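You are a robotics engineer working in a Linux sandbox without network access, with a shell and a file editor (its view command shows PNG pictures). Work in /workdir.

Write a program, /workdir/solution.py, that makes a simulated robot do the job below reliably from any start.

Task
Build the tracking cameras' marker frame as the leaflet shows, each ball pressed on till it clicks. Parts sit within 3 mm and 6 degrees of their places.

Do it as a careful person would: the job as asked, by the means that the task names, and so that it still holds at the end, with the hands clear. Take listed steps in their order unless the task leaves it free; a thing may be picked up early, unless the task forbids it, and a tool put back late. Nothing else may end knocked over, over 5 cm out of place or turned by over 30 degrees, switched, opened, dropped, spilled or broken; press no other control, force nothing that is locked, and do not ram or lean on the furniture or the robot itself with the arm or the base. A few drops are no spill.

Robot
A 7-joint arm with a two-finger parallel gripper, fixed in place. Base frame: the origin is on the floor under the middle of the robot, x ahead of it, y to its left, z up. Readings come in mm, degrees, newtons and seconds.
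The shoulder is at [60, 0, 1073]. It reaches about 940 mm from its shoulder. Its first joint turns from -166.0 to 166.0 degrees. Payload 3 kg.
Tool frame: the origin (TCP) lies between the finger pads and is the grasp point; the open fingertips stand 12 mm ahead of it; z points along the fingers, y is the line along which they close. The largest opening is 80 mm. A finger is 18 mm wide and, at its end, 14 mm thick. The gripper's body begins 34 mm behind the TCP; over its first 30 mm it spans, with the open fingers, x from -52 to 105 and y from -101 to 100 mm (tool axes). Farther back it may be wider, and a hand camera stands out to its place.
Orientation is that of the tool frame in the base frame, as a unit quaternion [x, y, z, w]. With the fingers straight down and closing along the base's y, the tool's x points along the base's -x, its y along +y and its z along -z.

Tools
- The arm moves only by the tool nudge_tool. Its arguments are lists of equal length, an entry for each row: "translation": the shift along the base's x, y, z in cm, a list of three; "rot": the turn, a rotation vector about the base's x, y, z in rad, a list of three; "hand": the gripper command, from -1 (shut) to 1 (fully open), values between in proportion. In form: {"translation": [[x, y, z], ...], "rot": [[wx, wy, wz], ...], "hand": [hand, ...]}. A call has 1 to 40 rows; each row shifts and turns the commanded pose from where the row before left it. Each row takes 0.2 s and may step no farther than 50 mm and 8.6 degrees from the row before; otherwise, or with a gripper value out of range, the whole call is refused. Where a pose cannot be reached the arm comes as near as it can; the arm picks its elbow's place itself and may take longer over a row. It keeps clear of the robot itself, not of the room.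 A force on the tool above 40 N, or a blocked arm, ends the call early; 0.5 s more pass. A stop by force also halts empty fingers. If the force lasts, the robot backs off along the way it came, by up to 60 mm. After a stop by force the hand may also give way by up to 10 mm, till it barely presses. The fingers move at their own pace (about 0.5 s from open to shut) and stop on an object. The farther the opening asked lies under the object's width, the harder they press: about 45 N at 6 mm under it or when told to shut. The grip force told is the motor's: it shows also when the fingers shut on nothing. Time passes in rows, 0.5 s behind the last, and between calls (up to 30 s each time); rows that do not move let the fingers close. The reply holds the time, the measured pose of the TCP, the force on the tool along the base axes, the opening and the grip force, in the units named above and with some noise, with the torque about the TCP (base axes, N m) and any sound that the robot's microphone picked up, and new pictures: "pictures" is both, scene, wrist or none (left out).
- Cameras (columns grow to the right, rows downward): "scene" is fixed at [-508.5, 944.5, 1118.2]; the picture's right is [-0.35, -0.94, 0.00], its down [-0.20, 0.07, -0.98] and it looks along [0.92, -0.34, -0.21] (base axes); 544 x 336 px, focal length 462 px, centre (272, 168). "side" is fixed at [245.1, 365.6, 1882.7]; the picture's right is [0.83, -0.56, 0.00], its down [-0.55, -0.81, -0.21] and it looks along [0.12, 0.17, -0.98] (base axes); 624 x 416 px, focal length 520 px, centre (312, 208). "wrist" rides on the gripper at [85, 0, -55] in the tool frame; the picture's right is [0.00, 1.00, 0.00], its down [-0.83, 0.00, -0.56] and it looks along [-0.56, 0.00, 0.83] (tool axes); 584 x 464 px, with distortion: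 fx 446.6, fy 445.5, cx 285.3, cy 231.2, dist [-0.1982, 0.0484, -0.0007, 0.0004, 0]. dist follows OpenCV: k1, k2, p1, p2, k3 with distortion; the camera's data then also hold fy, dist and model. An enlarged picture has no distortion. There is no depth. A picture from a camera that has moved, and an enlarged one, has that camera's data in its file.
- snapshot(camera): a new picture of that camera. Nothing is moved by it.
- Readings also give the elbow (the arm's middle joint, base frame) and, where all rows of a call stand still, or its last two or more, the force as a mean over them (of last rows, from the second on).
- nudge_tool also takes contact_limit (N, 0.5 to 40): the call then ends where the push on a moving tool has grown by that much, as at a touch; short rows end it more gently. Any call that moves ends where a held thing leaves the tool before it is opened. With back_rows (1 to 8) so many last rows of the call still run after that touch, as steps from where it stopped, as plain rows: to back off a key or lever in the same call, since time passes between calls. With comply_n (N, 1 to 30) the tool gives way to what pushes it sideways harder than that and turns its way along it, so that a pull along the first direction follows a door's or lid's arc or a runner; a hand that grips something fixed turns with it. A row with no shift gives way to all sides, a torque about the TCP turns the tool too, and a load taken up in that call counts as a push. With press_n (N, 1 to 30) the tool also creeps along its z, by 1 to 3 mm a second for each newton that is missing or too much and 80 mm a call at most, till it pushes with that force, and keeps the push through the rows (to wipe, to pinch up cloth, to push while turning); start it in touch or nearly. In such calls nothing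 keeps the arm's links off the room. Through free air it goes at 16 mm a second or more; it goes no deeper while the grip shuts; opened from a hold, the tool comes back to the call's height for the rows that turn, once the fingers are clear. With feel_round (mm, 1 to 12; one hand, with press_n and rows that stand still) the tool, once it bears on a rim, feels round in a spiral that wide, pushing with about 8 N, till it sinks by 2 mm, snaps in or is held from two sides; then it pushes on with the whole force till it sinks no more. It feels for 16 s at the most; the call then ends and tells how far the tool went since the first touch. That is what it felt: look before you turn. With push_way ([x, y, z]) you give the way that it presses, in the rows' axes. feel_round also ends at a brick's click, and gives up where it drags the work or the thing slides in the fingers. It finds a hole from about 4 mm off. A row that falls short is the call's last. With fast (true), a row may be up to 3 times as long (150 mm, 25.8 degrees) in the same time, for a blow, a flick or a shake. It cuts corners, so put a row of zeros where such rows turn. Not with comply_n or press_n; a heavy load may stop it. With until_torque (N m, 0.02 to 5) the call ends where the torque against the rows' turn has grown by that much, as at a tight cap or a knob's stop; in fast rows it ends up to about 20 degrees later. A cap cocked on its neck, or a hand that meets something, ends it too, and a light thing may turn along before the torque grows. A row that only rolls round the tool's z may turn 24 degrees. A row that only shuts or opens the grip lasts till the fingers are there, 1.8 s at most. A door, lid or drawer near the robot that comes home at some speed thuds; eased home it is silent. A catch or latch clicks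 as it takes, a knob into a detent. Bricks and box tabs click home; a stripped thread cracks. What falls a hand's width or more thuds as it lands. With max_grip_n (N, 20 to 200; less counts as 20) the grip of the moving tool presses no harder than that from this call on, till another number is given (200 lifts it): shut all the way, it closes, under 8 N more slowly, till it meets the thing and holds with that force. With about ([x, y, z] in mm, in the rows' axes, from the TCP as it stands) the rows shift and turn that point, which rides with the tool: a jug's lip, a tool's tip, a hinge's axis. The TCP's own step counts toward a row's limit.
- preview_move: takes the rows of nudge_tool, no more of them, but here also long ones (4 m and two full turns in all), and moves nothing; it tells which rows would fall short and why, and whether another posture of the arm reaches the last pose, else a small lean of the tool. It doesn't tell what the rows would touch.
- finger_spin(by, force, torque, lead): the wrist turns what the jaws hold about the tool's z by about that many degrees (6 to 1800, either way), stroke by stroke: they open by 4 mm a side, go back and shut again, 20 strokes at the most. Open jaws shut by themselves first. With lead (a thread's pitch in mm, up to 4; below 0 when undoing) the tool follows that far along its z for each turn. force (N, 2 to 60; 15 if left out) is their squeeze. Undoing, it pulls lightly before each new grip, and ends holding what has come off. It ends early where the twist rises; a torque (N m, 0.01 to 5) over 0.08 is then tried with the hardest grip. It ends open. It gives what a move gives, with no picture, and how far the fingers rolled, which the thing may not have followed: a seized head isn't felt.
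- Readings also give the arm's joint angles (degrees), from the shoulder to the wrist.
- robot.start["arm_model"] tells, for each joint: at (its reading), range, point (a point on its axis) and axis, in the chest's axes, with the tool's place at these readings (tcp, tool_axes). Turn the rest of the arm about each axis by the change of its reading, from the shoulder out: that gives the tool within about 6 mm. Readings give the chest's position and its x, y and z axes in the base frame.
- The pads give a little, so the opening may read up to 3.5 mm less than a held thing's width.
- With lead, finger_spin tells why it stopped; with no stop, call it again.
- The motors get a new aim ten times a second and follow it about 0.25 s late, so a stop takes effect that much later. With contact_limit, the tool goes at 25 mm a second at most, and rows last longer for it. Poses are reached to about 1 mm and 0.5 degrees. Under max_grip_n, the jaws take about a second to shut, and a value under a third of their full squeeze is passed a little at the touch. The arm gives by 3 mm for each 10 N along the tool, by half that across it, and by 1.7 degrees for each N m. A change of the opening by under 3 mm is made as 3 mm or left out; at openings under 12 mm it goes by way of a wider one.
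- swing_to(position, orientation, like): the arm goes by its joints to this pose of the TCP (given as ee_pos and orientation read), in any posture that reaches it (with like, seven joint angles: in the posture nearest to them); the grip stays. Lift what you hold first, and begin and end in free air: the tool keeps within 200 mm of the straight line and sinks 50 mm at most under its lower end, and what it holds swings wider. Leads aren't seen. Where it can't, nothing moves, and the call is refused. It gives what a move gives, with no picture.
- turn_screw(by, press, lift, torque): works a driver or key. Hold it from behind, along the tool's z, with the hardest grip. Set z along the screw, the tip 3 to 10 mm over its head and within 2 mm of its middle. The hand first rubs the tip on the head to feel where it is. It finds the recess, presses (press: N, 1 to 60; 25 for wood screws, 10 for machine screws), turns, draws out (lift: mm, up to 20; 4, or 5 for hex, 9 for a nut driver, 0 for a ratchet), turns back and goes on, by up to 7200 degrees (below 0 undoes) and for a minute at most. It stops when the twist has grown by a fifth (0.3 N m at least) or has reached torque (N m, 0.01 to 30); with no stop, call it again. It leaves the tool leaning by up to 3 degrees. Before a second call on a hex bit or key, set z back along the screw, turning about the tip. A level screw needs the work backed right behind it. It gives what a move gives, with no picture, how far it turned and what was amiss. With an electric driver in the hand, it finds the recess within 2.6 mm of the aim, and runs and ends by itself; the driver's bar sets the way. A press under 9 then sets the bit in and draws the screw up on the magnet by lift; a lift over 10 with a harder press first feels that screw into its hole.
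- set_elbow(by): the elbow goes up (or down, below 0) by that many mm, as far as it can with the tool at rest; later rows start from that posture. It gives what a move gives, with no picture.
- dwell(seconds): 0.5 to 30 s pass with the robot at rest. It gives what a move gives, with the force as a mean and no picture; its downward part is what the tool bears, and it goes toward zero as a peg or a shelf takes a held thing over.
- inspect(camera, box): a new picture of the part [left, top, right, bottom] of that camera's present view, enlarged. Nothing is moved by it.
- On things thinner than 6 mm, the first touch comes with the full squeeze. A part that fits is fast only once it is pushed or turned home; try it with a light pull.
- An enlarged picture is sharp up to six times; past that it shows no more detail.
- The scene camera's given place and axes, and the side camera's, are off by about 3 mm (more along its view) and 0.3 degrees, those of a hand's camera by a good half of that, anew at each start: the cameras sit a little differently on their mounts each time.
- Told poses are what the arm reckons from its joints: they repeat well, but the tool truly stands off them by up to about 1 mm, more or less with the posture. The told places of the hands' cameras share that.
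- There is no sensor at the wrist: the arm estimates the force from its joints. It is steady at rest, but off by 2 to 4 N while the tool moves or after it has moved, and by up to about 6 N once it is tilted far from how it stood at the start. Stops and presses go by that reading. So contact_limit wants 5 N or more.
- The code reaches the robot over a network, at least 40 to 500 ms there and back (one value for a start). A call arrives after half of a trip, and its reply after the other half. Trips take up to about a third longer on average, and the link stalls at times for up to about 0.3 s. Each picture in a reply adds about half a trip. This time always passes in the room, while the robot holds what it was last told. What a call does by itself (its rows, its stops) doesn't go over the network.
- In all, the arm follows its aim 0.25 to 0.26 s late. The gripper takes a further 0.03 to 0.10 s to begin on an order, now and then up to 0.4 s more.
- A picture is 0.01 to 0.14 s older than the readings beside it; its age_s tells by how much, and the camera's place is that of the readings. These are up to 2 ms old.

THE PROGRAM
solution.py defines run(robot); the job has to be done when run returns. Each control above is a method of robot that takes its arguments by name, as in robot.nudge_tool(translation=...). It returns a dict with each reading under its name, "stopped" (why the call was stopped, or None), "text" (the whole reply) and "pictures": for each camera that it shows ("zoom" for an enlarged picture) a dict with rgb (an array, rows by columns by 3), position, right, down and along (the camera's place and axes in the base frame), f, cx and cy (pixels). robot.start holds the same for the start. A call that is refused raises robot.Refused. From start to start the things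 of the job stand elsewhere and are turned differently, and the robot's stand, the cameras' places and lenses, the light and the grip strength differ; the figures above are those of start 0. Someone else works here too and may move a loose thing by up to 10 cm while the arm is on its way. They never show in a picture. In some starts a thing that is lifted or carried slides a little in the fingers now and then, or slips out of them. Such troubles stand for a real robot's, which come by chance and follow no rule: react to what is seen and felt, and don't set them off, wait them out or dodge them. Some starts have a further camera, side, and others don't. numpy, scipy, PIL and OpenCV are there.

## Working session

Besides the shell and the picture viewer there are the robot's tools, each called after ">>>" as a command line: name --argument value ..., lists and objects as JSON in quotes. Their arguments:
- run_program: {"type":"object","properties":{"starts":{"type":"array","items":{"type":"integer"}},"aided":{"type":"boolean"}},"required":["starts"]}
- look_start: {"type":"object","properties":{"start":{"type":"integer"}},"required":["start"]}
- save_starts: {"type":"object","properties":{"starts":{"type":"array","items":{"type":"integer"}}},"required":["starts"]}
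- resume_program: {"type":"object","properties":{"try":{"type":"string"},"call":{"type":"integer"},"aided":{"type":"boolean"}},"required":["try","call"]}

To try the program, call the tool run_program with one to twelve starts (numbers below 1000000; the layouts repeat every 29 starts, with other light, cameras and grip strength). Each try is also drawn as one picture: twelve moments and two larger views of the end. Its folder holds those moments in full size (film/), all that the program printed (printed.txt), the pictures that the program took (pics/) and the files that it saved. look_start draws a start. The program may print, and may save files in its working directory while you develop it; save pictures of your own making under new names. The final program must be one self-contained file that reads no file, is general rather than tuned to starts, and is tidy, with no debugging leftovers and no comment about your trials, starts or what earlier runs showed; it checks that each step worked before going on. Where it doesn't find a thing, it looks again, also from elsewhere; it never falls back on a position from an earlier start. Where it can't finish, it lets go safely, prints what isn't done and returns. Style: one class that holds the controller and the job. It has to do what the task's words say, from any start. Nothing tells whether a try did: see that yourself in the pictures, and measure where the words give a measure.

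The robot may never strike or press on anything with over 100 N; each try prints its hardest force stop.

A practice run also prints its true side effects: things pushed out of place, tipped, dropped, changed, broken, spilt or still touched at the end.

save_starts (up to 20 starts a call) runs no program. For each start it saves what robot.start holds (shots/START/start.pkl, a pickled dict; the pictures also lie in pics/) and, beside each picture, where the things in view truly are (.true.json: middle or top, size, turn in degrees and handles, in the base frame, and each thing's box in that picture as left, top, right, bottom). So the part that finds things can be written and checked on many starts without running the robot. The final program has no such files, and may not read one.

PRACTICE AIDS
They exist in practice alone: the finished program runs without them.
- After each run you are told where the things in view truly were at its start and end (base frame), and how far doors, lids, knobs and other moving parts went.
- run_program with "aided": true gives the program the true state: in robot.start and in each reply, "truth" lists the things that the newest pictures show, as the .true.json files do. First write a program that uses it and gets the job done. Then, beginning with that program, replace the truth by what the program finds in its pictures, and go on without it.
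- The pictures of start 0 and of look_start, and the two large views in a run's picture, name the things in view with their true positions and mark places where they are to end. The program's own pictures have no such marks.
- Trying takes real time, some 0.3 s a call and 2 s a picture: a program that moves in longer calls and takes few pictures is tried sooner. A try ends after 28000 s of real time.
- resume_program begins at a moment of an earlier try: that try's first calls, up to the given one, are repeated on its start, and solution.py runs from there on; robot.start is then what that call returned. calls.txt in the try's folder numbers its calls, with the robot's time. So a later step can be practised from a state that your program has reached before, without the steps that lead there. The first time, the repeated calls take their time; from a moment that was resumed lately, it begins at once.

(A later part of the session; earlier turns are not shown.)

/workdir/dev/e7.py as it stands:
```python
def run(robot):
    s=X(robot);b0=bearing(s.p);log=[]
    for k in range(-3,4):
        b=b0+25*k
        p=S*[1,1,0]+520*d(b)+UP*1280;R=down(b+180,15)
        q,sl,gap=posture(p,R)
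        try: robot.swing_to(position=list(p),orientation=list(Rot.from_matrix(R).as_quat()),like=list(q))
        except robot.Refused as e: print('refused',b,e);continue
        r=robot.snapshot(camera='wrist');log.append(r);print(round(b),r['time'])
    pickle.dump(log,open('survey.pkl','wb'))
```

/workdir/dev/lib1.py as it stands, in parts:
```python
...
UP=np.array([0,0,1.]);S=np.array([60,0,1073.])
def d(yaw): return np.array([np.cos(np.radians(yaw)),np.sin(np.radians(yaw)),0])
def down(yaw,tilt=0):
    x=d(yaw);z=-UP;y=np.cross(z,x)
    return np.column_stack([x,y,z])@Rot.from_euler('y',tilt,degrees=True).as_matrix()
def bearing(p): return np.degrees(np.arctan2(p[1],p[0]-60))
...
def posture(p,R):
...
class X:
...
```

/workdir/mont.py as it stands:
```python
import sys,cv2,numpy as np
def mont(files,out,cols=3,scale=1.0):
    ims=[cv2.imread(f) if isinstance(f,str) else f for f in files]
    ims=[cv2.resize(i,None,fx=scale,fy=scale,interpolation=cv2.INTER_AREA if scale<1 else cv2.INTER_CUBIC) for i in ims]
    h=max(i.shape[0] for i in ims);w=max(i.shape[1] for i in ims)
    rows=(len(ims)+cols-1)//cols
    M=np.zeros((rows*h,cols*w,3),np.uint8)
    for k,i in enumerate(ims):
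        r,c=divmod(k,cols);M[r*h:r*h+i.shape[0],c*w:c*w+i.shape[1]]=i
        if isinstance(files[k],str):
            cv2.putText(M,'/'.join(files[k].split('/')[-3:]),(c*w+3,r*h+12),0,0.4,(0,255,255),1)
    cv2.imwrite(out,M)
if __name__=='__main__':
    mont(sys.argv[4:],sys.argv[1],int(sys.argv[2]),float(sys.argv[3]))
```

>>> run_program --starts '[0,1,4,6,10,13,16,19,21,23,27,28]' --aided true

```text
start 0: the program crashed; ended at 3 s after 2 calls; force stops 0; side effects: none; picture: runs/011_start0/film.png
truly, at the start (base frame, mm): corner block middle [337.0, 597.0, 784.0], turned -24.0 degrees; red arm middle [214.0, 697.0, 784.0], turned -82.0 degrees; green arm middle [396.0, 721.0, 784.0], turned -33.0 degrees; green post middle [530.0, 498.0, 823.0], turned -61.0 degrees; blue post middle [557.0, 450.0, 838.0], turned -61.0 degrees; red post middle [641.0, 303.0, 805.0], turned -98.0 degrees; marker ball middle [531.0, 373.0, 811.0], turned -61.0 degrees; marker ball middle [504.0, 421.0, 811.0], turned -61.0 degrees; marker ball middle [477.0, 469.0, 811.0], turned -61.0 degrees
truly, at the end (base frame, mm): corner block middle [337.0, 597.0, 784.0], turned -24.0 degrees; red arm middle [214.0, 697.0, 784.0], turned -82.0 degrees; green arm middle [396.0, 721.0, 784.0], turned -33.0 degrees; green post middle [530.0, 498.0, 823.0], turned -61.0 degrees; blue post middle [557.0, 450.0, 838.0], turned -61.0 degrees; red post middle [641.0, 303.0, 805.0], turned -98.0 degrees; marker ball middle [531.0, 373.0, 811.0], turned -61.0 degrees; marker ball middle [504.0, 421.0, 811.0], turned -61.0 degrees; marker ball middle [477.0, 469.0, 811.0], turned -61.0 degrees
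Traceback (most recent call last):
  File "solution.py", line 74, in run
    r=robot.snapshot(camera='wrist');log.append(r);print(round(b),r['time'])
                                                                  ~^^^^^^^^
KeyError: 'time'

start 1: the program crashed; ended at 3 s after 2 calls; force stops 0; side effects: none; picture: runs/011_start1/film.png
truly, at the start (base frame, mm): corner block middle [473.0, 378.0, 784.0], turned 56.0 degrees; red arm middle [279.0, 519.0, 784.0], turned 147.0 degrees; green arm middle [485.0, 516.0, 784.0], turned -48.0 degrees; green post middle [689.0, 343.0, 823.0], turned -10.0 degrees; blue post middle [743.0, 334.0, 838.0], turned -10.0 degrees; red post middle [633.0, 116.0, 805.0], turned 73.0 degrees; marker ball middle [787.0, 265.0, 811.0], turned -10.0 degrees; marker ball middle [733.0, 275.0, 811.0], turned -10.0 degrees; marker ball middle [679.0, 284.0, 811.0], turned -10.0 degrees; marker holder middle [738.0, 304.0, 788.0], turned -10.0 degrees
truly, at the end (base frame, mm): corner block middle [473.0, 378.0, 784.0], turned 56.0 degrees; red arm middle [279.0, 519.0, 784.0], turned 147.0 degrees; green arm middle [485.0, 516.0, 784.0], turned -48.0 degrees; green post middle [689.0, 343.0, 823.0], turned -10.0 degrees; blue post middle [743.0, 334.0, 838.0], turned -10.0 degrees; red post middle [633.0, 116.0, 805.0], turned 73.0 degrees; marker ball middle [787.0, 265.0, 811.0], turned -10.0 degrees; marker ball middle [733.0, 275.0, 811.0], turned -10.0 degrees; marker ball middle [679.0, 284.0, 811.0], turned -10.0 degrees
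Traceback (most recent call last):
  File "solution.py", line 74, in run
    r=robot.snapshot(camera='wrist');log.append(r);print(round(b),r['time'])
                                                                  ~^^^^^^^^
KeyError: 'time'

start 4: the program crashed; ended at 4 s after 2 calls; force stops 0; side effects: none; picture: runs/011_start4/film.png
truly, at the start (base frame, mm): corner block middle [351.0, 668.0, 784.0], turned -108.0 degrees; red arm middle [176.0, 731.0, 784.0], turned -26.0 degrees; green arm middle [254.0, 828.0, 784.0], turned 2.0 degrees; green post middle [580.0, 434.0, 823.0], turned -53.0 degrees; blue post middle [614.0, 390.0, 838.0], turned -53.0 degrees; red post middle [522.0, 526.0, 805.0], turned 178.0 degrees; marker ball middle [599.0, 310.0, 811.0], turned -53.0 degrees; marker ball middle [566.0, 354.0, 811.0], turned -53.0 degrees; marker ball middle [533.0, 398.0, 811.0], turned -53.0 degrees; marker holder middle [590.0, 372.0, 788.0], turned -53.0 degrees
truly, at the end (base frame, mm): corner block middle [351.0, 668.0, 784.0], turned -108.0 degrees; red arm middle [176.0, 731.0, 784.0], turned -26.0 degrees; green arm middle [254.0, 828.0, 784.0], turned 2.0 degrees; green post middle [580.0, 434.0, 823.0], turned -53.0 degrees; blue post middle [614.0, 390.0, 838.0], turned -53.0 degrees; red post middle [522.0, 526.0, 805.0], turned 178.0 degrees; marker ball middle [599.0, 310.0, 811.0], turned -53.0 degrees; marker ball middle [566.0, 354.0, 811.0], turned -53.0 degrees; marker ball middle [533.0, 398.0, 811.0], turned -53.0 degrees
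Traceback (most recent call last):
  File "solution.py", line 74, in run
    r=robot.snapshot(camera='wrist');log.append(r);print(round(b),r['time'])
                                                                  ~^^^^^^^^
KeyError: 'time'

start 6: the program crashed; ended at 4 s after 2 calls; force stops 0; side effects: none; picture: runs/011_start6/film.png
truly, at the start (base frame, mm): corner block middle [753.0, 325.0, 784.0], turned 95.0 degrees; red arm middle [753.0, 530.0, 784.0], turned -107.0 degrees; green arm middle [894.0, 303.0, 784.0], turned -73.0 degrees; green post middle [769.0, 65.0, 823.0], turned -73.0 degrees; blue post middle [785.0, 12.0, 838.0], turned -73.0 degrees; red post middle [851.0, 144.0, 805.0], turned 56.0 degrees; marker ball middle [743.0, -57.0, 811.0], turned -73.0 degrees; marker ball middle [728.0, -5.0, 811.0], turned -73.0 degrees; marker ball middle [712.0, 48.0, 811.0], turned -73.0 degrees
truly, at the end (base frame, mm): corner block middle [753.0, 325.0, 784.0], turned 95.0 degrees; red arm middle [753.0, 530.0, 784.0], turned -107.0 degrees; green arm middle [894.0, 303.0, 784.0], turned -73.0 degrees; green post middle [769.0, 65.0, 823.0], turned -73.0 degrees; blue post middle [785.0, 12.0, 838.0], turned -73.0 degrees; red post middle [851.0, 144.0, 805.0], turned 56.0 degrees; marker ball middle [743.0, -57.0, 811.0], turned -73.0 degrees; marker ball middle [728.0, -5.0, 811.0], turned -73.0 degrees; marker ball middle [712.0, 48.0, 811.0], turned -73.0 degrees
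Traceback (most recent call last):
  File "solution.py", line 74, in run
    r=robot.snapshot(camera='wrist');log.append(r);print(round(b),r['time'])
                                                                  ~^^^^^^^^
KeyError: 'time'

start 10: the program crashed; ended at 4 s after 2 calls; force stops 0; side effects: none; picture: runs/011_start10/film.png
truly, at the start (base frame, mm): corner block middle [567.0, 37.0, 784.0], turned 56.0 degrees; red arm middle [569.0, 461.0, 784.0], turned -163.0 degrees; green arm middle [595.0, 275.0, 784.0], turned 38.0 degrees; green post middle [590.0, -152.0, 823.0], turned -99.0 degrees; blue post middle [582.0, -207.0, 838.0], turned -99.0 degrees; red post middle [826.0, -70.0, 805.0], turned 169.0 degrees; marker ball middle [514.0, -252.0, 811.0], turned -99.0 degrees; marker ball middle [522.0, -198.0, 811.0], turned -99.0 degrees; marker ball middle [531.0, -143.0, 811.0], turned -99.0 degrees; marker holder middle [552.0, -202.0, 788.0], turned -99.0 degrees
truly, at the end (base frame, mm): corner block middle [567.0, 37.0, 784.0], turned 56.0 degrees; red arm middle [569.0, 461.0, 784.0], turned -163.0 degrees; green arm middle [595.0, 275.0, 784.0], turned 38.0 degrees; green post middle [590.0, -152.0, 823.0], turned -99.0 degrees; blue post middle [582.0, -207.0, 838.0], turned -99.0 degrees; red post middle [826.0, -70.0, 805.0], turned 169.0 degrees; marker ball middle [514.0, -252.0, 811.0], turned -99.0 degrees; marker ball middle [522.0, -198.0, 811.0], turned -99.0 degrees; marker ball middle [531.0, -143.0, 811.0], turned -99.0 degrees
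Traceback (most recent call last):
  File "solution.py", line 74, in run
    r=robot.snapshot(camera='wrist');log.append(r);print(round(b),r['time'])
                                                                  ~^^^^^^^^
KeyError: 'time'

start 13: the program crashed; ended at 3 s after 2 calls; force stops 0; side effects: none; picture: runs/011_start13/film.png
truly, at the start (base frame, mm): corner block middle [501.0, 402.0, 784.0], turned 86.0 degrees; red arm middle [236.0, 609.0, 784.0], turned -58.0 degrees; green arm middle [407.0, 574.0, 784.0], turned -11.0 degrees; green post middle [633.0, 387.0, 823.0], turned -46.0 degrees; blue post middle [671.0, 347.0, 838.0], turned -46.0 degrees; red post middle [616.0, 188.0, 805.0], turned 66.0 degrees; marker ball middle [666.0, 266.0, 811.0], turned -46.0 degrees; marker ball middle [627.0, 306.0, 811.0], turned -46.0 degrees; marker ball middle [589.0, 345.0, 811.0], turned -46.0 degrees; leaflet middle [418.0, 829.0, 907.0], turned -41.0 degrees
truly, at the end (base frame, mm): corner block middle [501.0, 402.0, 784.0], turned 86.0 degrees; red arm middle [236.0, 609.0, 784.0], turned -58.0 degrees; green arm middle [407.0, 574.0, 784.0], turned -11.0 degrees; green post middle [633.0, 387.0, 823.0], turned -46.0 degrees; blue post middle [671.0, 347.0, 838.0], turned -46.0 degrees; red post middle [616.0, 188.0, 805.0], turned 66.0 degrees; marker ball middle [666.0, 266.0, 811.0], turned -46.0 degrees; marker ball middle [627.0, 306.0, 811.0], turned -46.0 degrees; marker ball middle [589.0, 345.0, 811.0], turned -46.0 degrees
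Traceback (most recent call last):
  File "solution.py", line 74, in run
    r=robot.snapshot(camera='wrist');log.append(r);print(round(b),r['time'])
                                                                  ~^^^^^^^^
KeyError: 'time'

start 16: the program crashed; ended at 4 s after 2 calls; force stops 0; side effects: none; picture: runs/011_start16/film.png
truly, at the start (base frame, mm): corner block middle [413.0, 653.0, 784.0], turned 134.0 degrees; red arm middle [50.0, 430.0, 784.0], turned 7.0 degrees; green arm middle [99.0, 627.0, 784.0], turned -1.0 degrees; green post middle [484.0, 492.0, 823.0], turned 7.0 degrees; blue post middle [539.0, 498.0, 838.0], turned 7.0 degrees; red post middle [615.0, 624.0, 805.0], turned -107.0 degrees; marker ball middle [601.0, 445.0, 811.0], turned 7.0 degrees; marker ball middle [546.0, 439.0, 811.0], turned 7.0 degrees; marker ball middle [491.0, 432.0, 811.0], turned 7.0 degrees; marker holder middle [542.0, 469.0, 788.0], turned 7.0 degrees; charging plug middle [313.0, 728.0, 778.0], turned -174.0 degrees
truly, at the end (base frame, mm): corner block middle [413.0, 653.0, 784.0], turned 134.0 degrees; red arm middle [50.0, 430.0, 784.0], turned 7.0 degrees; green arm middle [99.0, 627.0, 784.0], turned -1.0 degrees; green post middle [484.0, 492.0, 823.0], turned 7.0 degrees; blue post middle [539.0, 498.0, 838.0], turned 7.0 degrees; red post middle [615.0, 624.0, 805.0], turned -107.0 degrees; marker ball middle [601.0, 445.0, 811.0], turned 7.0 degrees; marker ball middle [546.0, 439.0, 811.0], turned 7.0 degrees; marker ball middle [491.0, 432.0, 811.0], turned 7.0 degrees
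Traceback (most recent call last):
  File "solution.py", line 74, in run
    r=robot.snapshot(camera='wrist');log.append(r);print(round(b),r['time'])
                                                                  ~^^^^^^^^
KeyError: 'time'

start 19: the program crashed; ended at 3 s after 2 calls; force stops 0; side effects: none; picture: runs/011_start19/film.png
truly, at the start (base frame, mm): corner block middle [247.0, 740.0, 784.0], turned 79.0 degrees; red arm middle [419.0, 541.0, 784.0], turned 36.0 degrees; green arm middle [350.0, 631.0, 784.0], turned 25.0 degrees; green post middle [600.0, 409.0, 823.0], turned -22.0 degrees; blue post middle [651.0, 389.0, 838.0], turned -22.0 degrees; red post middle [606.0, 614.0, 805.0], turned 110.0 degrees; marker ball middle [680.0, 312.0, 811.0], turned -22.0 degrees; marker ball middle [629.0, 333.0, 811.0], turned -22.0 degrees; marker ball middle [578.0, 353.0, 811.0], turned -22.0 degrees
truly, at the end (base frame, mm): corner block middle [247.0, 740.0, 784.0], turned 79.0 degrees; red arm middle [419.0, 541.0, 784.0], turned 36.0 degrees; green arm middle [350.0, 631.0, 784.0], turned 25.0 degrees; green post middle [600.0, 409.0, 823.0], turned -22.0 degrees; blue post middle [651.0, 389.0, 838.0], turned -22.0 degrees; red post middle [606.0, 614.0, 805.0], turned 110.0 degrees; marker ball middle [680.0, 312.0, 811.0], turned -22.0 degrees; marker ball middle [629.0, 333.0, 811.0], turned -22.0 degrees; marker ball middle [578.0, 353.0, 811.0], turned -22.0 degrees
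Traceback (most recent call last):
  File "solution.py", line 74, in run
    r=robot.snapshot(camera='wrist');log.append(r);print(round(b),r['time'])
                                                                  ~^^^^^^^^
KeyError: 'time'

start 21: the program crashed; ended at 4 s after 2 calls; force stops 0; side effects: none; picture: runs/011_start21/film.png
truly, at the start (base frame, mm): corner block middle [377.0, 353.0, 784.0], turned -103.0 degrees; red arm middle [91.0, 702.0, 784.0], turned 96.0 degrees; green arm middle [288.0, 569.0, 784.0], turned -163.0 degrees; green post middle [624.0, 367.0, 823.0], turned -53.0 degrees; blue post middle [657.0, 323.0, 838.0], turned -53.0 degrees; red post middle [465.0, 405.0, 805.0], turned 30.0 degrees; marker ball middle [642.0, 243.0, 811.0], turned -53.0 degrees; marker ball middle [609.0, 287.0, 811.0], turned -53.0 degrees; marker ball middle [576.0, 331.0, 811.0], turned -53.0 degrees; leaflet middle [354.0, 860.0, 907.0], turned -56.0 degrees
truly, at the end (base frame, mm): corner block middle [377.0, 353.0, 784.0], turned -103.0 degrees; red arm middle [91.0, 702.0, 784.0], turned 96.0 degrees; green arm middle [288.0, 569.0, 784.0], turned -163.0 degrees; green post middle [624.0, 367.0, 823.0], turned -53.0 degrees; blue post middle [657.0, 323.0, 838.0], turned -53.0 degrees; red post middle [465.0, 405.0, 805.0], turned 30.0 degrees; marker ball middle [642.0, 243.0, 811.0], turned -53.0 degrees; marker ball middle [609.0, 287.0, 811.0], turned -53.0 degrees; marker ball middle [576.0, 331.0, 811.0], turned -53.0 degrees
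Traceback (most recent call last):
  File "solution.py", line 74, in run
    r=robot.snapshot(camera='wrist');log.append(r);print(round(b),r['time'])
                                                                  ~^^^^^^^^
KeyError: 'time'

start 23: the program crashed; ended at 3 s after 2 calls; force stops 0; side effects: none; picture: runs/011_start23/film.png
truly, at the start (base frame, mm): corner block middle [606.0, 431.0, 784.0], turned 98.0 degrees; red arm middle [251.0, 639.0, 784.0], turned 112.0 degrees; green arm middle [324.0, 700.0, 784.0], turned -29.0 degrees; green post middle [755.0, 351.0, 823.0], turned -43.0 degrees; blue post middle [795.0, 314.0, 838.0], turned -43.0 degrees; red post middle [635.0, 247.0, 805.0], turned 73.0 degrees; marker ball middle [794.0, 232.0, 811.0], turned -43.0 degrees; marker ball middle [754.0, 270.0, 811.0], turned -43.0 degrees; marker ball middle [714.0, 308.0, 811.0], turned -43.0 degrees
truly, at the end (base frame, mm): corner block middle [606.0, 431.0, 784.0], turned 98.0 degrees; red arm middle [251.0, 639.0, 784.0], turned 112.0 degrees; green arm middle [324.0, 700.0, 784.0], turned -29.0 degrees; green post middle [755.0, 351.0, 823.0], turned -43.0 degrees; blue post middle [795.0, 314.0, 838.0], turned -43.0 degrees; red post middle [635.0, 247.0, 805.0], turned 73.0 degrees; marker ball middle [794.0, 232.0, 811.0], turned -43.0 degrees; marker ball middle [754.0, 270.0, 811.0], turned -43.0 degrees; marker ball middle [714.0, 308.0, 811.0], turned -43.0 degrees
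Traceback (most recent call last):
  File "solution.py", line 74, in run
    r=robot.snapshot(camera='wrist');log.append(r);print(round(b),r['time'])
                                                                  ~^^^^^^^^
KeyError: 'time'

start 27: the program crashed; ended at 3 s after 2 calls; force stops 0; side effects: none; picture: runs/011_start27/film.png
truly, at the start (base frame, mm): corner block middle [450.0, 555.0, 784.0], turned -62.0 degrees; red arm middle [200.0, 765.0, 784.0], turned 9.0 degrees; green arm middle [370.0, 683.0, 784.0], turned 17.0 degrees; green post middle [583.0, 458.0, 823.0], turned -72.0 degrees; blue post middle [599.0, 405.0, 838.0], turned -72.0 degrees; red post middle [722.0, 340.0, 805.0], turned 50.0 degrees; marker ball middle [559.0, 335.0, 811.0], turned -72.0 degrees; marker ball middle [542.0, 387.0, 811.0], turned -72.0 degrees; marker ball middle [526.0, 440.0, 811.0], turned -72.0 degrees; marker holder middle [571.0, 396.0, 788.0], turned -72.0 degrees
truly, at the end (base frame, mm): corner block middle [450.0, 555.0, 784.0], turned -62.0 degrees; red arm middle [200.0, 765.0, 784.0], turned 9.0 degrees; green arm middle [370.0, 683.0, 784.0], turned 17.0 degrees; green post middle [583.0, 458.0, 823.0], turned -72.0 degrees; blue post middle [599.0, 405.0, 838.0], turned -72.0 degrees; red post middle [722.0, 340.0, 805.0], turned 50.0 degrees; marker ball middle [559.0, 335.0, 811.0], turned -72.0 degrees; marker ball middle [542.0, 387.0, 811.0], turned -72.0 degrees; marker ball middle [526.0, 440.0, 811.0], turned -72.0 degrees
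Traceback (most recent call last):
  File "solution.py", line 74, in run
    r=robot.snapshot(camera='wrist');log.append(r);print(round(b),r['time'])
                                                                  ~^^^^^^^^
KeyError: 'time'

start 28: the program crashed; ended at 3 s after 2 calls; force stops 0; side effects: none; picture: runs/011_start28/film.png
truly, at the start (base frame, mm): corner block middle [295.0, 480.0, 784.0], turned -34.0 degrees; red arm middle [130.0, 715.0, 784.0], turned -178.0 degrees; green arm middle [289.0, 641.0, 784.0], turned 143.0 degrees; green post middle [562.0, 316.0, 823.0], turned -60.0 degrees; blue post middle [589.0, 268.0, 838.0], turned -60.0 degrees; red post middle [485.0, 513.0, 805.0], turned -112.0 degrees; marker ball middle [564.0, 191.0, 811.0], turned -60.0 degrees; marker ball middle [537.0, 238.0, 811.0], turned -60.0 degrees; marker ball middle [509.0, 286.0, 811.0], turned -60.0 degrees; marker holder middle [563.0, 253.0, 788.0], turned -60.0 degrees
truly, at the end (base frame, mm): corner block middle [295.0, 480.0, 784.0], turned -34.0 degrees; red arm middle [130.0, 715.0, 784.0], turned -178.0 degrees; green arm middle [289.0, 641.0, 784.0], turned 143.0 degrees; green post middle [562.0, 316.0, 823.0], turned -60.0 degrees; blue post middle [589.0, 268.0, 838.0], turned -60.0 degrees; red post middle [485.0, 513.0, 805.0], turned -112.0 degrees; marker ball middle [564.0, 191.0, 811.0], turned -60.0 degrees; marker ball middle [537.0, 238.0, 811.0], turned -60.0 degrees; marker ball middle [509.0, 286.0, 811.0], turned -60.0 degrees
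Traceback (most recent call last):
  File "solution.py", line 74, in run
    r=robot.snapshot(camera='wrist');log.append(r);print(round(b),r['time'])
                                                                  ~^^^^^^^^
KeyError: 'time'
```

```bash
cd /workdir; sed -i "s/print(round(b),r\['time'\])/r['b']=b/" dev/e7.py; cat dev/lib1.py dev/e7.py > solution.py; rm -rf runs/011_*
```

```text
(no output)
```

>>> run_program --starts '[16]' --aided true

```text
start 16: the program ran to its end; ended at 18 s after 13 calls; force stops 0; side effects: none; picture: runs/012_start16/film.png
truly, at the start (base frame, mm): corner block middle [413.0, 653.0, 784.0], turned 134.0 degrees; red arm middle [50.0, 430.0, 784.0], turned 7.0 degrees; green arm middle [99.0, 627.0, 784.0], turned -1.0 degrees; green post middle [484.0, 492.0, 823.0], turned 7.0 degrees; blue post middle [539.0, 498.0, 838.0], turned 7.0 degrees; red post middle [615.0, 624.0, 805.0], turned -107.0 degrees; marker ball middle [601.0, 445.0, 811.0], turned 7.0 degrees; marker ball middle [546.0, 439.0, 811.0], turned 7.0 degrees; marker ball middle [491.0, 432.0, 811.0], turned 7.0 degrees; marker holder middle [542.0, 469.0, 788.0], turned 7.0 degrees; charging plug middle [313.0, 728.0, 778.0], turned -174.0 degrees
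truly, at the end (base frame, mm): corner block middle [413.0, 653.0, 784.0], turned 134.0 degrees; red arm middle [50.0, 430.0, 784.0], turned 7.0 degrees; green arm middle [99.0, 627.0, 784.0], turned -1.0 degrees; green post middle [484.0, 492.0, 823.0], turned 7.0 degrees; blue post middle [539.0, 498.0, 838.0], turned 7.0 degrees; red post middle [615.0, 624.0, 805.0], turned -107.0 degrees; marker ball middle [601.0, 445.0, 811.0], turned 7.0 degrees; marker ball middle [546.0, 439.0, 811.0], turned 7.0 degrees; marker ball middle [491.0, 432.0, 811.0], turned 7.0 degrees
refused 132.00086680642443 it found no way there; nothing moved
```

```bash
cd /workdir; ls runs/012_start16 runs/012_start16/pics; cat runs/012_start16/calls.txt | cut -c1-250; python3 mont.py tmp/a.png 3 1 runs/012_start16/pics/0*[1-9]_wrist.png
```

```text
runs/012_start16:
calls.txt
film
film.png
pics
printed.txt
solution.py
survey.pkl

runs/012_start16/pics:
000_scene.json
000_scene.png
000_side.json
000_side.png
000_wrist.json
000_wrist.png
002_wrist.json
002_wrist.png
005_wrist.json
005_wrist.png
007_wrist.json
007_wrist.png
010_wrist.json
010_wrist.png
012_wrist.json
012_wrist.png
015_wrist.json
015_wrist.png
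1 3.2 s swing_to
2 3.6 s snapshot
3 6.3 s swing_to
4 6.7 s snapshot
5 8.8 s swing_to
6 9.2 s snapshot
7 12.0 s swing_to
8 12.3 s snapshot
9 14.3 s swing_to
10 14.7 s snapshot
11 17.4 s swing_to
12 17.8 s snapshot
```

View /workdir/tmp/a.png

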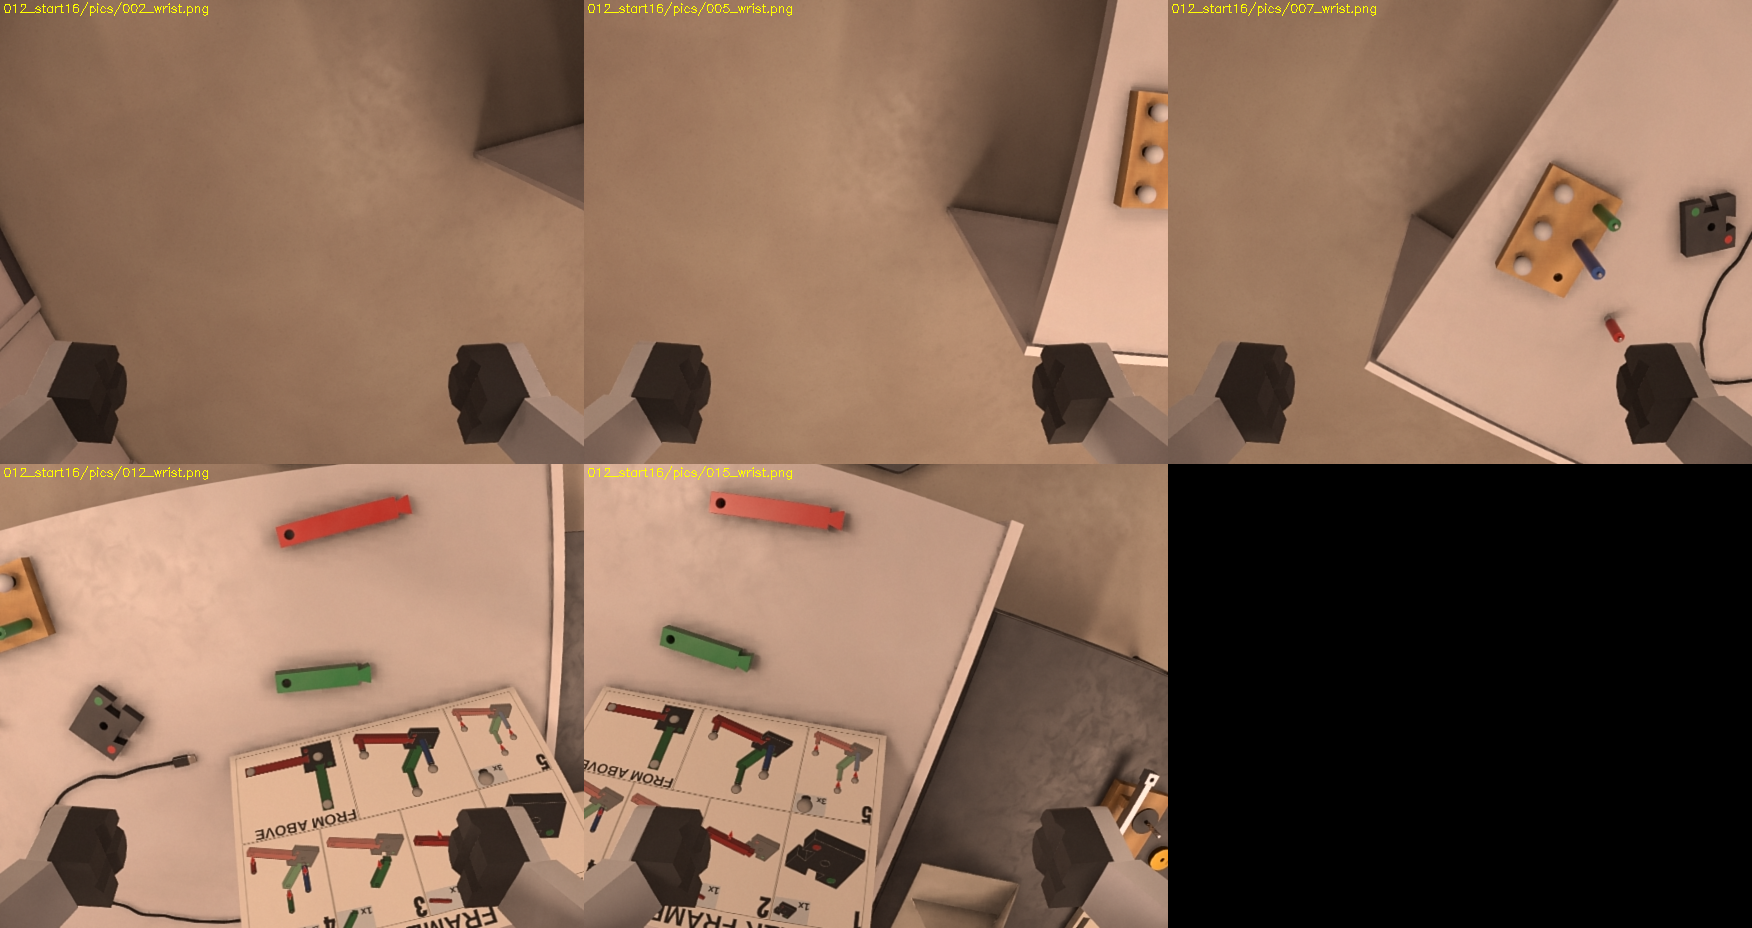

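```bash
cd /workdir; cat > dev/e7.py <<'EOF'
def run(robot):
    s=X(robot);b0=bearing(s.p);log=[]
    for b in b0+np.linspace(75,-75,8):
        if abs(b)>130: continue
        p=S*[1,1,0]+520*d(b)+UP*1300;R=down(b+180,12)
        q,sl,gap=posture(p,R)
        try: robot.swing_to(position=list(p),orientation=list(Rot.from_matrix(R).as_quat()),like=list(q))
        except robot.Refused as e: print('refused',b,e);continue
        r=robot.snapshot(camera='wrist');log.append(r)
    pickle.dump(log,open('survey.pkl','wb'))
EOF
cat dev/lib1.py dev/e7.py > solution.py
```

```text
(no output)
```

>>> run_program --starts '[0,1,4,6,10,13,14,19,21,23,27,28]' --aided true

```text
start 0: the program ran to its end; ended at 8 s after 9 calls; force stops 0; side effects: none; picture: runs/013_start0/film.png
truly, at the start (base frame, mm): corner block middle [337.0, 597.0, 784.0], turned -24.0 degrees; red arm middle [214.0, 697.0, 784.0], turned -82.0 degrees; green arm middle [396.0, 721.0, 784.0], turned -33.0 degrees; green post middle [530.0, 498.0, 823.0], turned -61.0 degrees; blue post middle [557.0, 450.0, 838.0], turned -61.0 degrees; red post middle [641.0, 303.0, 805.0], turned -98.0 degrees; marker ball middle [531.0, 373.0, 811.0], turned -61.0 degrees; marker ball middle [504.0, 421.0, 811.0], turned -61.0 degrees; marker ball middle [477.0, 469.0, 811.0], turned -61.0 degrees
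truly, at the end (base frame, mm): corner block middle [337.0, 597.0, 784.0], turned -24.0 degrees; red arm middle [214.0, 697.0, 784.0], turned -82.0 degrees; green arm middle [396.0, 721.0, 784.0], turned -33.0 degrees; green post middle [530.0, 498.0, 823.0], turned -61.0 degrees; blue post middle [557.0, 450.0, 838.0], turned -61.0 degrees; red post middle [641.0, 303.0, 805.0], turned -98.0 degrees; marker ball middle [531.0, 373.0, 811.0], turned -61.0 degrees; marker ball middle [504.0, 421.0, 811.0], turned -61.0 degrees; marker ball middle [477.0, 469.0, 811.0], turned -61.0 degrees
refused 108.72623827815639 it found no way there; nothing moved

start 1: the program ran to its end; ended at 17 s after 16 calls; force stops 0; side effects: none; picture: runs/013_start1/film.png
truly, at the start (base frame, mm): corner block middle [473.0, 378.0, 784.0], turned 56.0 degrees; red arm middle [279.0, 519.0, 784.0], turned 147.0 degrees; green arm middle [485.0, 516.0, 784.0], turned -48.0 degrees; green post middle [689.0, 343.0, 823.0], turned -10.0 degrees; blue post middle [743.0, 334.0, 838.0], turned -10.0 degrees; red post middle [633.0, 116.0, 805.0], turned 73.0 degrees; marker ball middle [787.0, 265.0, 811.0], turned -10.0 degrees; marker ball middle [733.0, 275.0, 811.0], turned -10.0 degrees; marker ball middle [679.0, 284.0, 811.0], turned -10.0 degrees; marker holder middle [738.0, 304.0, 788.0], turned -10.0 degrees
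truly, at the end (base frame, mm): corner block middle [473.0, 378.0, 784.0], turned 56.0 degrees; red arm middle [279.0, 519.0, 784.0], turned 147.0 degrees; green arm middle [485.0, 516.0, 784.0], turned -48.0 degrees; green post middle [689.0, 343.0, 823.0], turned -10.0 degrees; blue post middle [743.0, 334.0, 838.0], turned -10.0 degrees; red post middle [633.0, 116.0, 805.0], turned 73.0 degrees; marker ball middle [787.0, 265.0, 811.0], turned -10.0 degrees; marker ball middle [733.0, 275.0, 811.0], turned -10.0 degrees; marker ball middle [679.0, 284.0, 811.0], turned -10.0 degrees

start 4: the program ran to its end; ended at 13 s after 15 calls; force stops 0; side effects: none; picture: runs/013_start4/film.png
truly, at the start (base frame, mm): corner block middle [351.0, 668.0, 784.0], turned -108.0 degrees; red arm middle [176.0, 731.0, 784.0], turned -26.0 degrees; green arm middle [254.0, 828.0, 784.0], turned 2.0 degrees; green post middle [580.0, 434.0, 823.0], turned -53.0 degrees; blue post middle [614.0, 390.0, 838.0], turned -53.0 degrees; red post middle [522.0, 526.0, 805.0], turned 178.0 degrees; marker ball middle [599.0, 310.0, 811.0], turned -53.0 degrees; marker ball middle [566.0, 354.0, 811.0], turned -53.0 degrees; marker ball middle [533.0, 398.0, 811.0], turned -53.0 degrees; marker holder middle [590.0, 372.0, 788.0], turned -53.0 degrees
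truly, at the end (base frame, mm): corner block middle [351.0, 668.0, 784.0], turned -108.0 degrees; red arm middle [176.0, 731.0, 784.0], turned -26.0 degrees; green arm middle [254.0, 828.0, 784.0], turned 2.0 degrees; green post middle [580.0, 434.0, 823.0], turned -53.0 degrees; blue post middle [614.0, 390.0, 838.0], turned -53.0 degrees; red post middle [522.0, 526.0, 805.0], turned 178.0 degrees; marker ball middle [599.0, 310.0, 811.0], turned -53.0 degrees; marker ball middle [566.0, 354.0, 811.0], turned -53.0 degrees; marker ball middle [533.0, 398.0, 811.0], turned -53.0 degrees
refused 119.45635150506234 it found no way there; nothing moved

start 6: the program ran to its end; ended at 18 s after 14 calls; force stops 0; side effects: none; picture: runs/013_start6/film.png
truly, at the start (base frame, mm): corner block middle [753.0, 325.0, 784.0], turned 95.0 degrees; red arm middle [753.0, 530.0, 784.0], turned -107.0 degrees; green arm middle [894.0, 303.0, 784.0], turned -73.0 degrees; green post middle [769.0, 65.0, 823.0], turned -73.0 degrees; blue post middle [785.0, 12.0, 838.0], turned -73.0 degrees; red post middle [851.0, 144.0, 805.0], turned 56.0 degrees; marker ball middle [743.0, -57.0, 811.0], turned -73.0 degrees; marker ball middle [728.0, -5.0, 811.0], turned -73.0 degrees; marker ball middle [712.0, 48.0, 811.0], turned -73.0 degrees
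truly, at the end (base frame, mm): corner block middle [753.0, 325.0, 784.0], turned 95.0 degrees; red arm middle [753.0, 530.0, 784.0], turned -107.0 degrees; green arm middle [894.0, 303.0, 784.0], turned -73.0 degrees; green post middle [769.0, 65.0, 823.0], turned -73.0 degrees; blue post middle [785.0, 12.0, 838.0], turned -73.0 degrees; red post middle [851.0, 144.0, 805.0], turned 56.0 degrees; marker ball middle [743.0, -57.0, 811.0], turned -73.0 degrees; marker ball middle [728.0, -5.0, 811.0], turned -73.0 degrees; marker ball middle [712.0, 48.0, 811.0], turned -73.0 degrees
refused 126.46478691024288 it found no way there; nothing moved
refused 105.03621548167146 it found no way there; nothing moved

start 10: the program ran to its end; ended at 20 s after 16 calls; force stops 0; side effects: none; picture: runs/013_start10/film.png
truly, at the start (base frame, mm): corner block middle [567.0, 37.0, 784.0], turned 56.0 degrees; red arm middle [569.0, 461.0, 784.0], turned -163.0 degrees; green arm middle [595.0, 275.0, 784.0], turned 38.0 degrees; green post middle [590.0, -152.0, 823.0], turned -99.0 degrees; blue post middle [582.0, -207.0, 838.0], turned -99.0 degrees; red post middle [826.0, -70.0, 805.0], turned 169.0 degrees; marker ball middle [514.0, -252.0, 811.0], turned -99.0 degrees; marker ball middle [522.0, -198.0, 811.0], turned -99.0 degrees; marker ball middle [531.0, -143.0, 811.0], turned -99.0 degrees; marker holder middle [552.0, -202.0, 788.0], turned -99.0 degrees
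truly, at the end (base frame, mm): corner block middle [567.0, 37.0, 784.0], turned 56.0 degrees; red arm middle [569.0, 461.0, 784.0], turned -163.0 degrees; green arm middle [595.0, 275.0, 784.0], turned 38.0 degrees; green post middle [590.0, -152.0, 823.0], turned -99.0 degrees; blue post middle [582.0, -207.0, 838.0], turned -99.0 degrees; red post middle [826.0, -70.0, 805.0], turned 169.0 degrees; marker ball middle [514.0, -252.0, 811.0], turned -99.0 degrees; marker ball middle [522.0, -198.0, 811.0], turned -99.0 degrees; marker ball middle [531.0, -143.0, 811.0], turned -99.0 degrees

start 13: the program ran to its end; ended at 12 s after 13 calls; force stops 0; side effects: none; picture: runs/013_start13/film.png
truly, at the start (base frame, mm): corner block middle [501.0, 402.0, 784.0], turned 86.0 degrees; red arm middle [236.0, 609.0, 784.0], turned -58.0 degrees; green arm middle [407.0, 574.0, 784.0], turned -11.0 degrees; green post middle [633.0, 387.0, 823.0], turned -46.0 degrees; blue post middle [671.0, 347.0, 838.0], turned -46.0 degrees; red post middle [616.0, 188.0, 805.0], turned 66.0 degrees; marker ball middle [666.0, 266.0, 811.0], turned -46.0 degrees; marker ball middle [627.0, 306.0, 811.0], turned -46.0 degrees; marker ball middle [589.0, 345.0, 811.0], turned -46.0 degrees; leaflet middle [418.0, 829.0, 907.0], turned -41.0 degrees
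truly, at the end (base frame, mm): corner block middle [501.0, 402.0, 784.0], turned 86.0 degrees; red arm middle [236.0, 609.0, 784.0], turned -58.0 degrees; green arm middle [407.0, 574.0, 784.0], turned -11.0 degrees; green post middle [633.0, 387.0, 823.0], turned -46.0 degrees; blue post middle [671.0, 347.0, 838.0], turned -46.0 degrees; red post middle [616.0, 188.0, 805.0], turned 66.0 degrees; marker ball middle [666.0, 266.0, 811.0], turned -46.0 degrees; marker ball middle [627.0, 306.0, 811.0], turned -46.0 degrees; marker ball middle [589.0, 345.0, 811.0], turned -46.0 degrees
refused 123.82238807026306 it found no way there; nothing moved

start 14: the program ran to its end; ended at 10 s after 9 calls; force stops 0; side effects: none; picture: runs/013_start14/film.png
truly, at the start (base frame, mm): corner block middle [366.0, 633.0, 784.0], turned -70.0 degrees; red arm middle [112.0, 780.0, 784.0], turned -30.0 degrees; green arm middle [391.0, 771.0, 784.0], turned -43.0 degrees; green post middle [482.0, 492.0, 823.0], turned -27.0 degrees; blue post middle [531.0, 466.0, 838.0], turned -27.0 degrees; red post middle [621.0, 514.0, 805.0], turned -129.0 degrees; marker ball middle [552.0, 388.0, 811.0], turned -27.0 degrees; marker ball middle [503.0, 413.0, 811.0], turned -27.0 degrees; marker ball middle [455.0, 438.0, 811.0], turned -27.0 degrees
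truly, at the end (base frame, mm): corner block middle [366.0, 633.0, 784.0], turned -70.0 degrees; red arm middle [112.0, 780.0, 784.0], turned -30.0 degrees; green arm middle [391.0, 771.0, 784.0], turned -43.0 degrees; green post middle [482.0, 492.0, 823.0], turned -27.0 degrees; blue post middle [531.0, 466.0, 838.0], turned -27.0 degrees; red post middle [621.0, 514.0, 805.0], turned -129.0 degrees; marker ball middle [552.0, 388.0, 811.0], turned -27.0 degrees; marker ball middle [503.0, 413.0, 811.0], turned -27.0 degrees; marker ball middle [455.0, 438.0, 811.0], turned -27.0 degrees
refused 115.4865862434002 it found no way there; nothing moved

start 19: the program ran to its end; ended at 15 s after 15 calls; force stops 0; side effects: none; picture: runs/013_start19/film.png
truly, at the start (base frame, mm): corner block middle [247.0, 740.0, 784.0], turned 79.0 degrees; red arm middle [419.0, 541.0, 784.0], turned 36.0 degrees; green arm middle [350.0, 631.0, 784.0], turned 25.0 degrees; green post middle [600.0, 409.0, 823.0], turned -22.0 degrees; blue post middle [651.0, 389.0, 838.0], turned -22.0 degrees; red post middle [606.0, 614.0, 805.0], turned 110.0 degrees; marker ball middle [680.0, 312.0, 811.0], turned -22.0 degrees; marker ball middle [629.0, 333.0, 811.0], turned -22.0 degrees; marker ball middle [578.0, 353.0, 811.0], turned -22.0 degrees
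truly, at the end (base frame, mm): corner block middle [247.0, 740.0, 784.0], turned 79.0 degrees; red arm middle [419.0, 541.0, 784.0], turned 36.0 degrees; green arm middle [350.0, 631.0, 784.0], turned 25.0 degrees; green post middle [600.0, 409.0, 823.0], turned -22.0 degrees; blue post middle [651.0, 389.0, 838.0], turned -22.0 degrees; red post middle [606.0, 614.0, 805.0], turned 110.0 degrees; marker ball middle [680.0, 312.0, 811.0], turned -22.0 degrees; marker ball middle [629.0, 333.0, 811.0], turned -22.0 degrees; marker ball middle [578.0, 353.0, 811.0], turned -22.0 degrees
refused 104.26119856255055 it found no way there; nothing moved

start 21: the program ran to its end; ended at 14 s after 11 calls; force stops 0; side effects: none; picture: runs/013_start21/film.png
truly, at the start (base frame, mm): corner block middle [377.0, 353.0, 784.0], turned -103.0 degrees; red arm middle [91.0, 702.0, 784.0], turned 96.0 degrees; green arm middle [288.0, 569.0, 784.0], turned -163.0 degrees; green post middle [624.0, 367.0, 823.0], turned -53.0 degrees; blue post middle [657.0, 323.0, 838.0], turned -53.0 degrees; red post middle [465.0, 405.0, 805.0], turned 30.0 degrees; marker ball middle [642.0, 243.0, 811.0], turned -53.0 degrees; marker ball middle [609.0, 287.0, 811.0], turned -53.0 degrees; marker ball middle [576.0, 331.0, 811.0], turned -53.0 degrees; leaflet middle [354.0, 860.0, 907.0], turned -56.0 degrees
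truly, at the end (base frame, mm): corner block middle [377.0, 353.0, 784.0], turned -103.0 degrees; red arm middle [91.0, 702.0, 784.0], turned 96.0 degrees; green arm middle [288.0, 569.0, 784.0], turned -163.0 degrees; green post middle [624.0, 367.0, 823.0], turned -53.0 degrees; blue post middle [657.0, 323.0, 838.0], turned -53.0 degrees; red post middle [465.0, 405.0, 805.0], turned 30.0 degrees; marker ball middle [642.0, 243.0, 811.0], turned -53.0 degrees; marker ball middle [609.0, 287.0, 811.0], turned -53.0 degrees; marker ball middle [576.0, 331.0, 811.0], turned -53.0 degrees
refused 115.7991987382471 it found no way there; nothing moved

start 23: the program ran to its end; ended at 13 s after 13 calls; force stops 0; side effects: none; picture: runs/013_start23/film.png
truly, at the start (base frame, mm): corner block middle [606.0, 431.0, 784.0], turned 98.0 degrees; red arm middle [251.0, 639.0, 784.0], turned 112.0 degrees; green arm middle [324.0, 700.0, 784.0], turned -29.0 degrees; green post middle [755.0, 351.0, 823.0], turned -43.0 degrees; blue post middle [795.0, 314.0, 838.0], turned -43.0 degrees; red post middle [635.0, 247.0, 805.0], turned 73.0 degrees; marker ball middle [794.0, 232.0, 811.0], turned -43.0 degrees; marker ball middle [754.0, 270.0, 811.0], turned -43.0 degrees; marker ball middle [714.0, 308.0, 811.0], turned -43.0 degrees
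truly, at the end (base frame, mm): corner block middle [606.0, 431.0, 784.0], turned 98.0 degrees; red arm middle [251.0, 639.0, 784.0], turned 112.0 degrees; green arm middle [324.0, 700.0, 784.0], turned -29.0 degrees; green post middle [755.0, 351.0, 823.0], turned -43.0 degrees; blue post middle [795.0, 314.0, 838.0], turned -43.0 degrees; red post middle [635.0, 247.0, 805.0], turned 73.0 degrees; marker ball middle [794.0, 232.0, 811.0], turned -43.0 degrees; marker ball middle [754.0, 270.0, 811.0], turned -43.0 degrees; marker ball middle [714.0, 308.0, 811.0], turned -43.0 degrees
refused 125.2553681080665 it found no way there; nothing moved

start 27: the program ran to its end; ended at 13 s after 13 calls; force stops 0; side effects: none; picture: runs/013_start27/film.png
truly, at the start (base frame, mm): corner block middle [450.0, 555.0, 784.0], turned -62.0 degrees; red arm middle [200.0, 765.0, 784.0], turned 9.0 degrees; green arm middle [370.0, 683.0, 784.0], turned 17.0 degrees; green post middle [583.0, 458.0, 823.0], turned -72.0 degrees; blue post middle [599.0, 405.0, 838.0], turned -72.0 degrees; red post middle [722.0, 340.0, 805.0], turned 50.0 degrees; marker ball middle [559.0, 335.0, 811.0], turned -72.0 degrees; marker ball middle [542.0, 387.0, 811.0], turned -72.0 degrees; marker ball middle [526.0, 440.0, 811.0], turned -72.0 degrees; marker holder middle [571.0, 396.0, 788.0], turned -72.0 degrees
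truly, at the end (base frame, mm): corner block middle [450.0, 555.0, 784.0], turned -62.0 degrees; red arm middle [200.0, 765.0, 784.0], turned 9.0 degrees; green arm middle [370.0, 683.0, 784.0], turned 17.0 degrees; green post middle [583.0, 458.0, 823.0], turned -72.0 degrees; blue post middle [599.0, 405.0, 838.0], turned -72.0 degrees; red post middle [722.0, 340.0, 805.0], turned 50.0 degrees; marker ball middle [559.0, 335.0, 811.0], turned -72.0 degrees; marker ball middle [542.0, 387.0, 811.0], turned -72.0 degrees; marker ball middle [526.0, 440.0, 811.0], turned -72.0 degrees
refused 109.15022345715323 it found no way there; nothing moved

start 28: the program ran to its end; ended at 13 s after 15 calls; force stops 0; side effects: none; picture: runs/013_start28/film.png
truly, at the start (base frame, mm): corner block middle [295.0, 480.0, 784.0], turned -34.0 degrees; red arm middle [130.0, 715.0, 784.0], turned -178.0 degrees; green arm middle [289.0, 641.0, 784.0], turned 143.0 degrees; green post middle [562.0, 316.0, 823.0], turned -60.0 degrees; blue post middle [589.0, 268.0, 838.0], turned -60.0 degrees; red post middle [485.0, 513.0, 805.0], turned -112.0 degrees; marker ball middle [564.0, 191.0, 811.0], turned -60.0 degrees; marker ball middle [537.0, 238.0, 811.0], turned -60.0 degrees; marker ball middle [509.0, 286.0, 811.0], turned -60.0 degrees; marker holder middle [563.0, 253.0, 788.0], turned -60.0 degrees
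truly, at the end (base frame, mm): corner block middle [295.0, 480.0, 784.0], turned -34.0 degrees; red arm middle [130.0, 715.0, 784.0], turned -178.0 degrees; green arm middle [289.0, 641.0, 784.0], turned 143.0 degrees; green post middle [562.0, 316.0, 823.0], turned -60.0 degrees; blue post middle [589.0, 268.0, 838.0], turned -60.0 degrees; red post middle [485.0, 513.0, 805.0], turned -112.0 degrees; marker ball middle [564.0, 191.0, 811.0], turned -60.0 degrees; marker ball middle [537.0, 238.0, 811.0], turned -60.0 degrees; marker ball middle [509.0, 286.0, 811.0], turned -60.0 degrees
refused 118.8021545967425 it found no way there; nothing moved
```

```bash
cd /workdir; ls runs/013_start6/film; python3 mont.py tmp/a.png 2 1.3 runs/013_start6/pics/000_scene.png runs/013_start19/pics/000_scene.png $(ls runs/013_start23/film/* | sed -n '3p;6p')
```

```text
00_0s.png
01_0s.png
02_7s.png
03_7s.png
04_7s.png
05_13s.png
06_13s.png
07_18s.png
08_18s.png
09_18s.png
10_18s.png
11_18s.png
```

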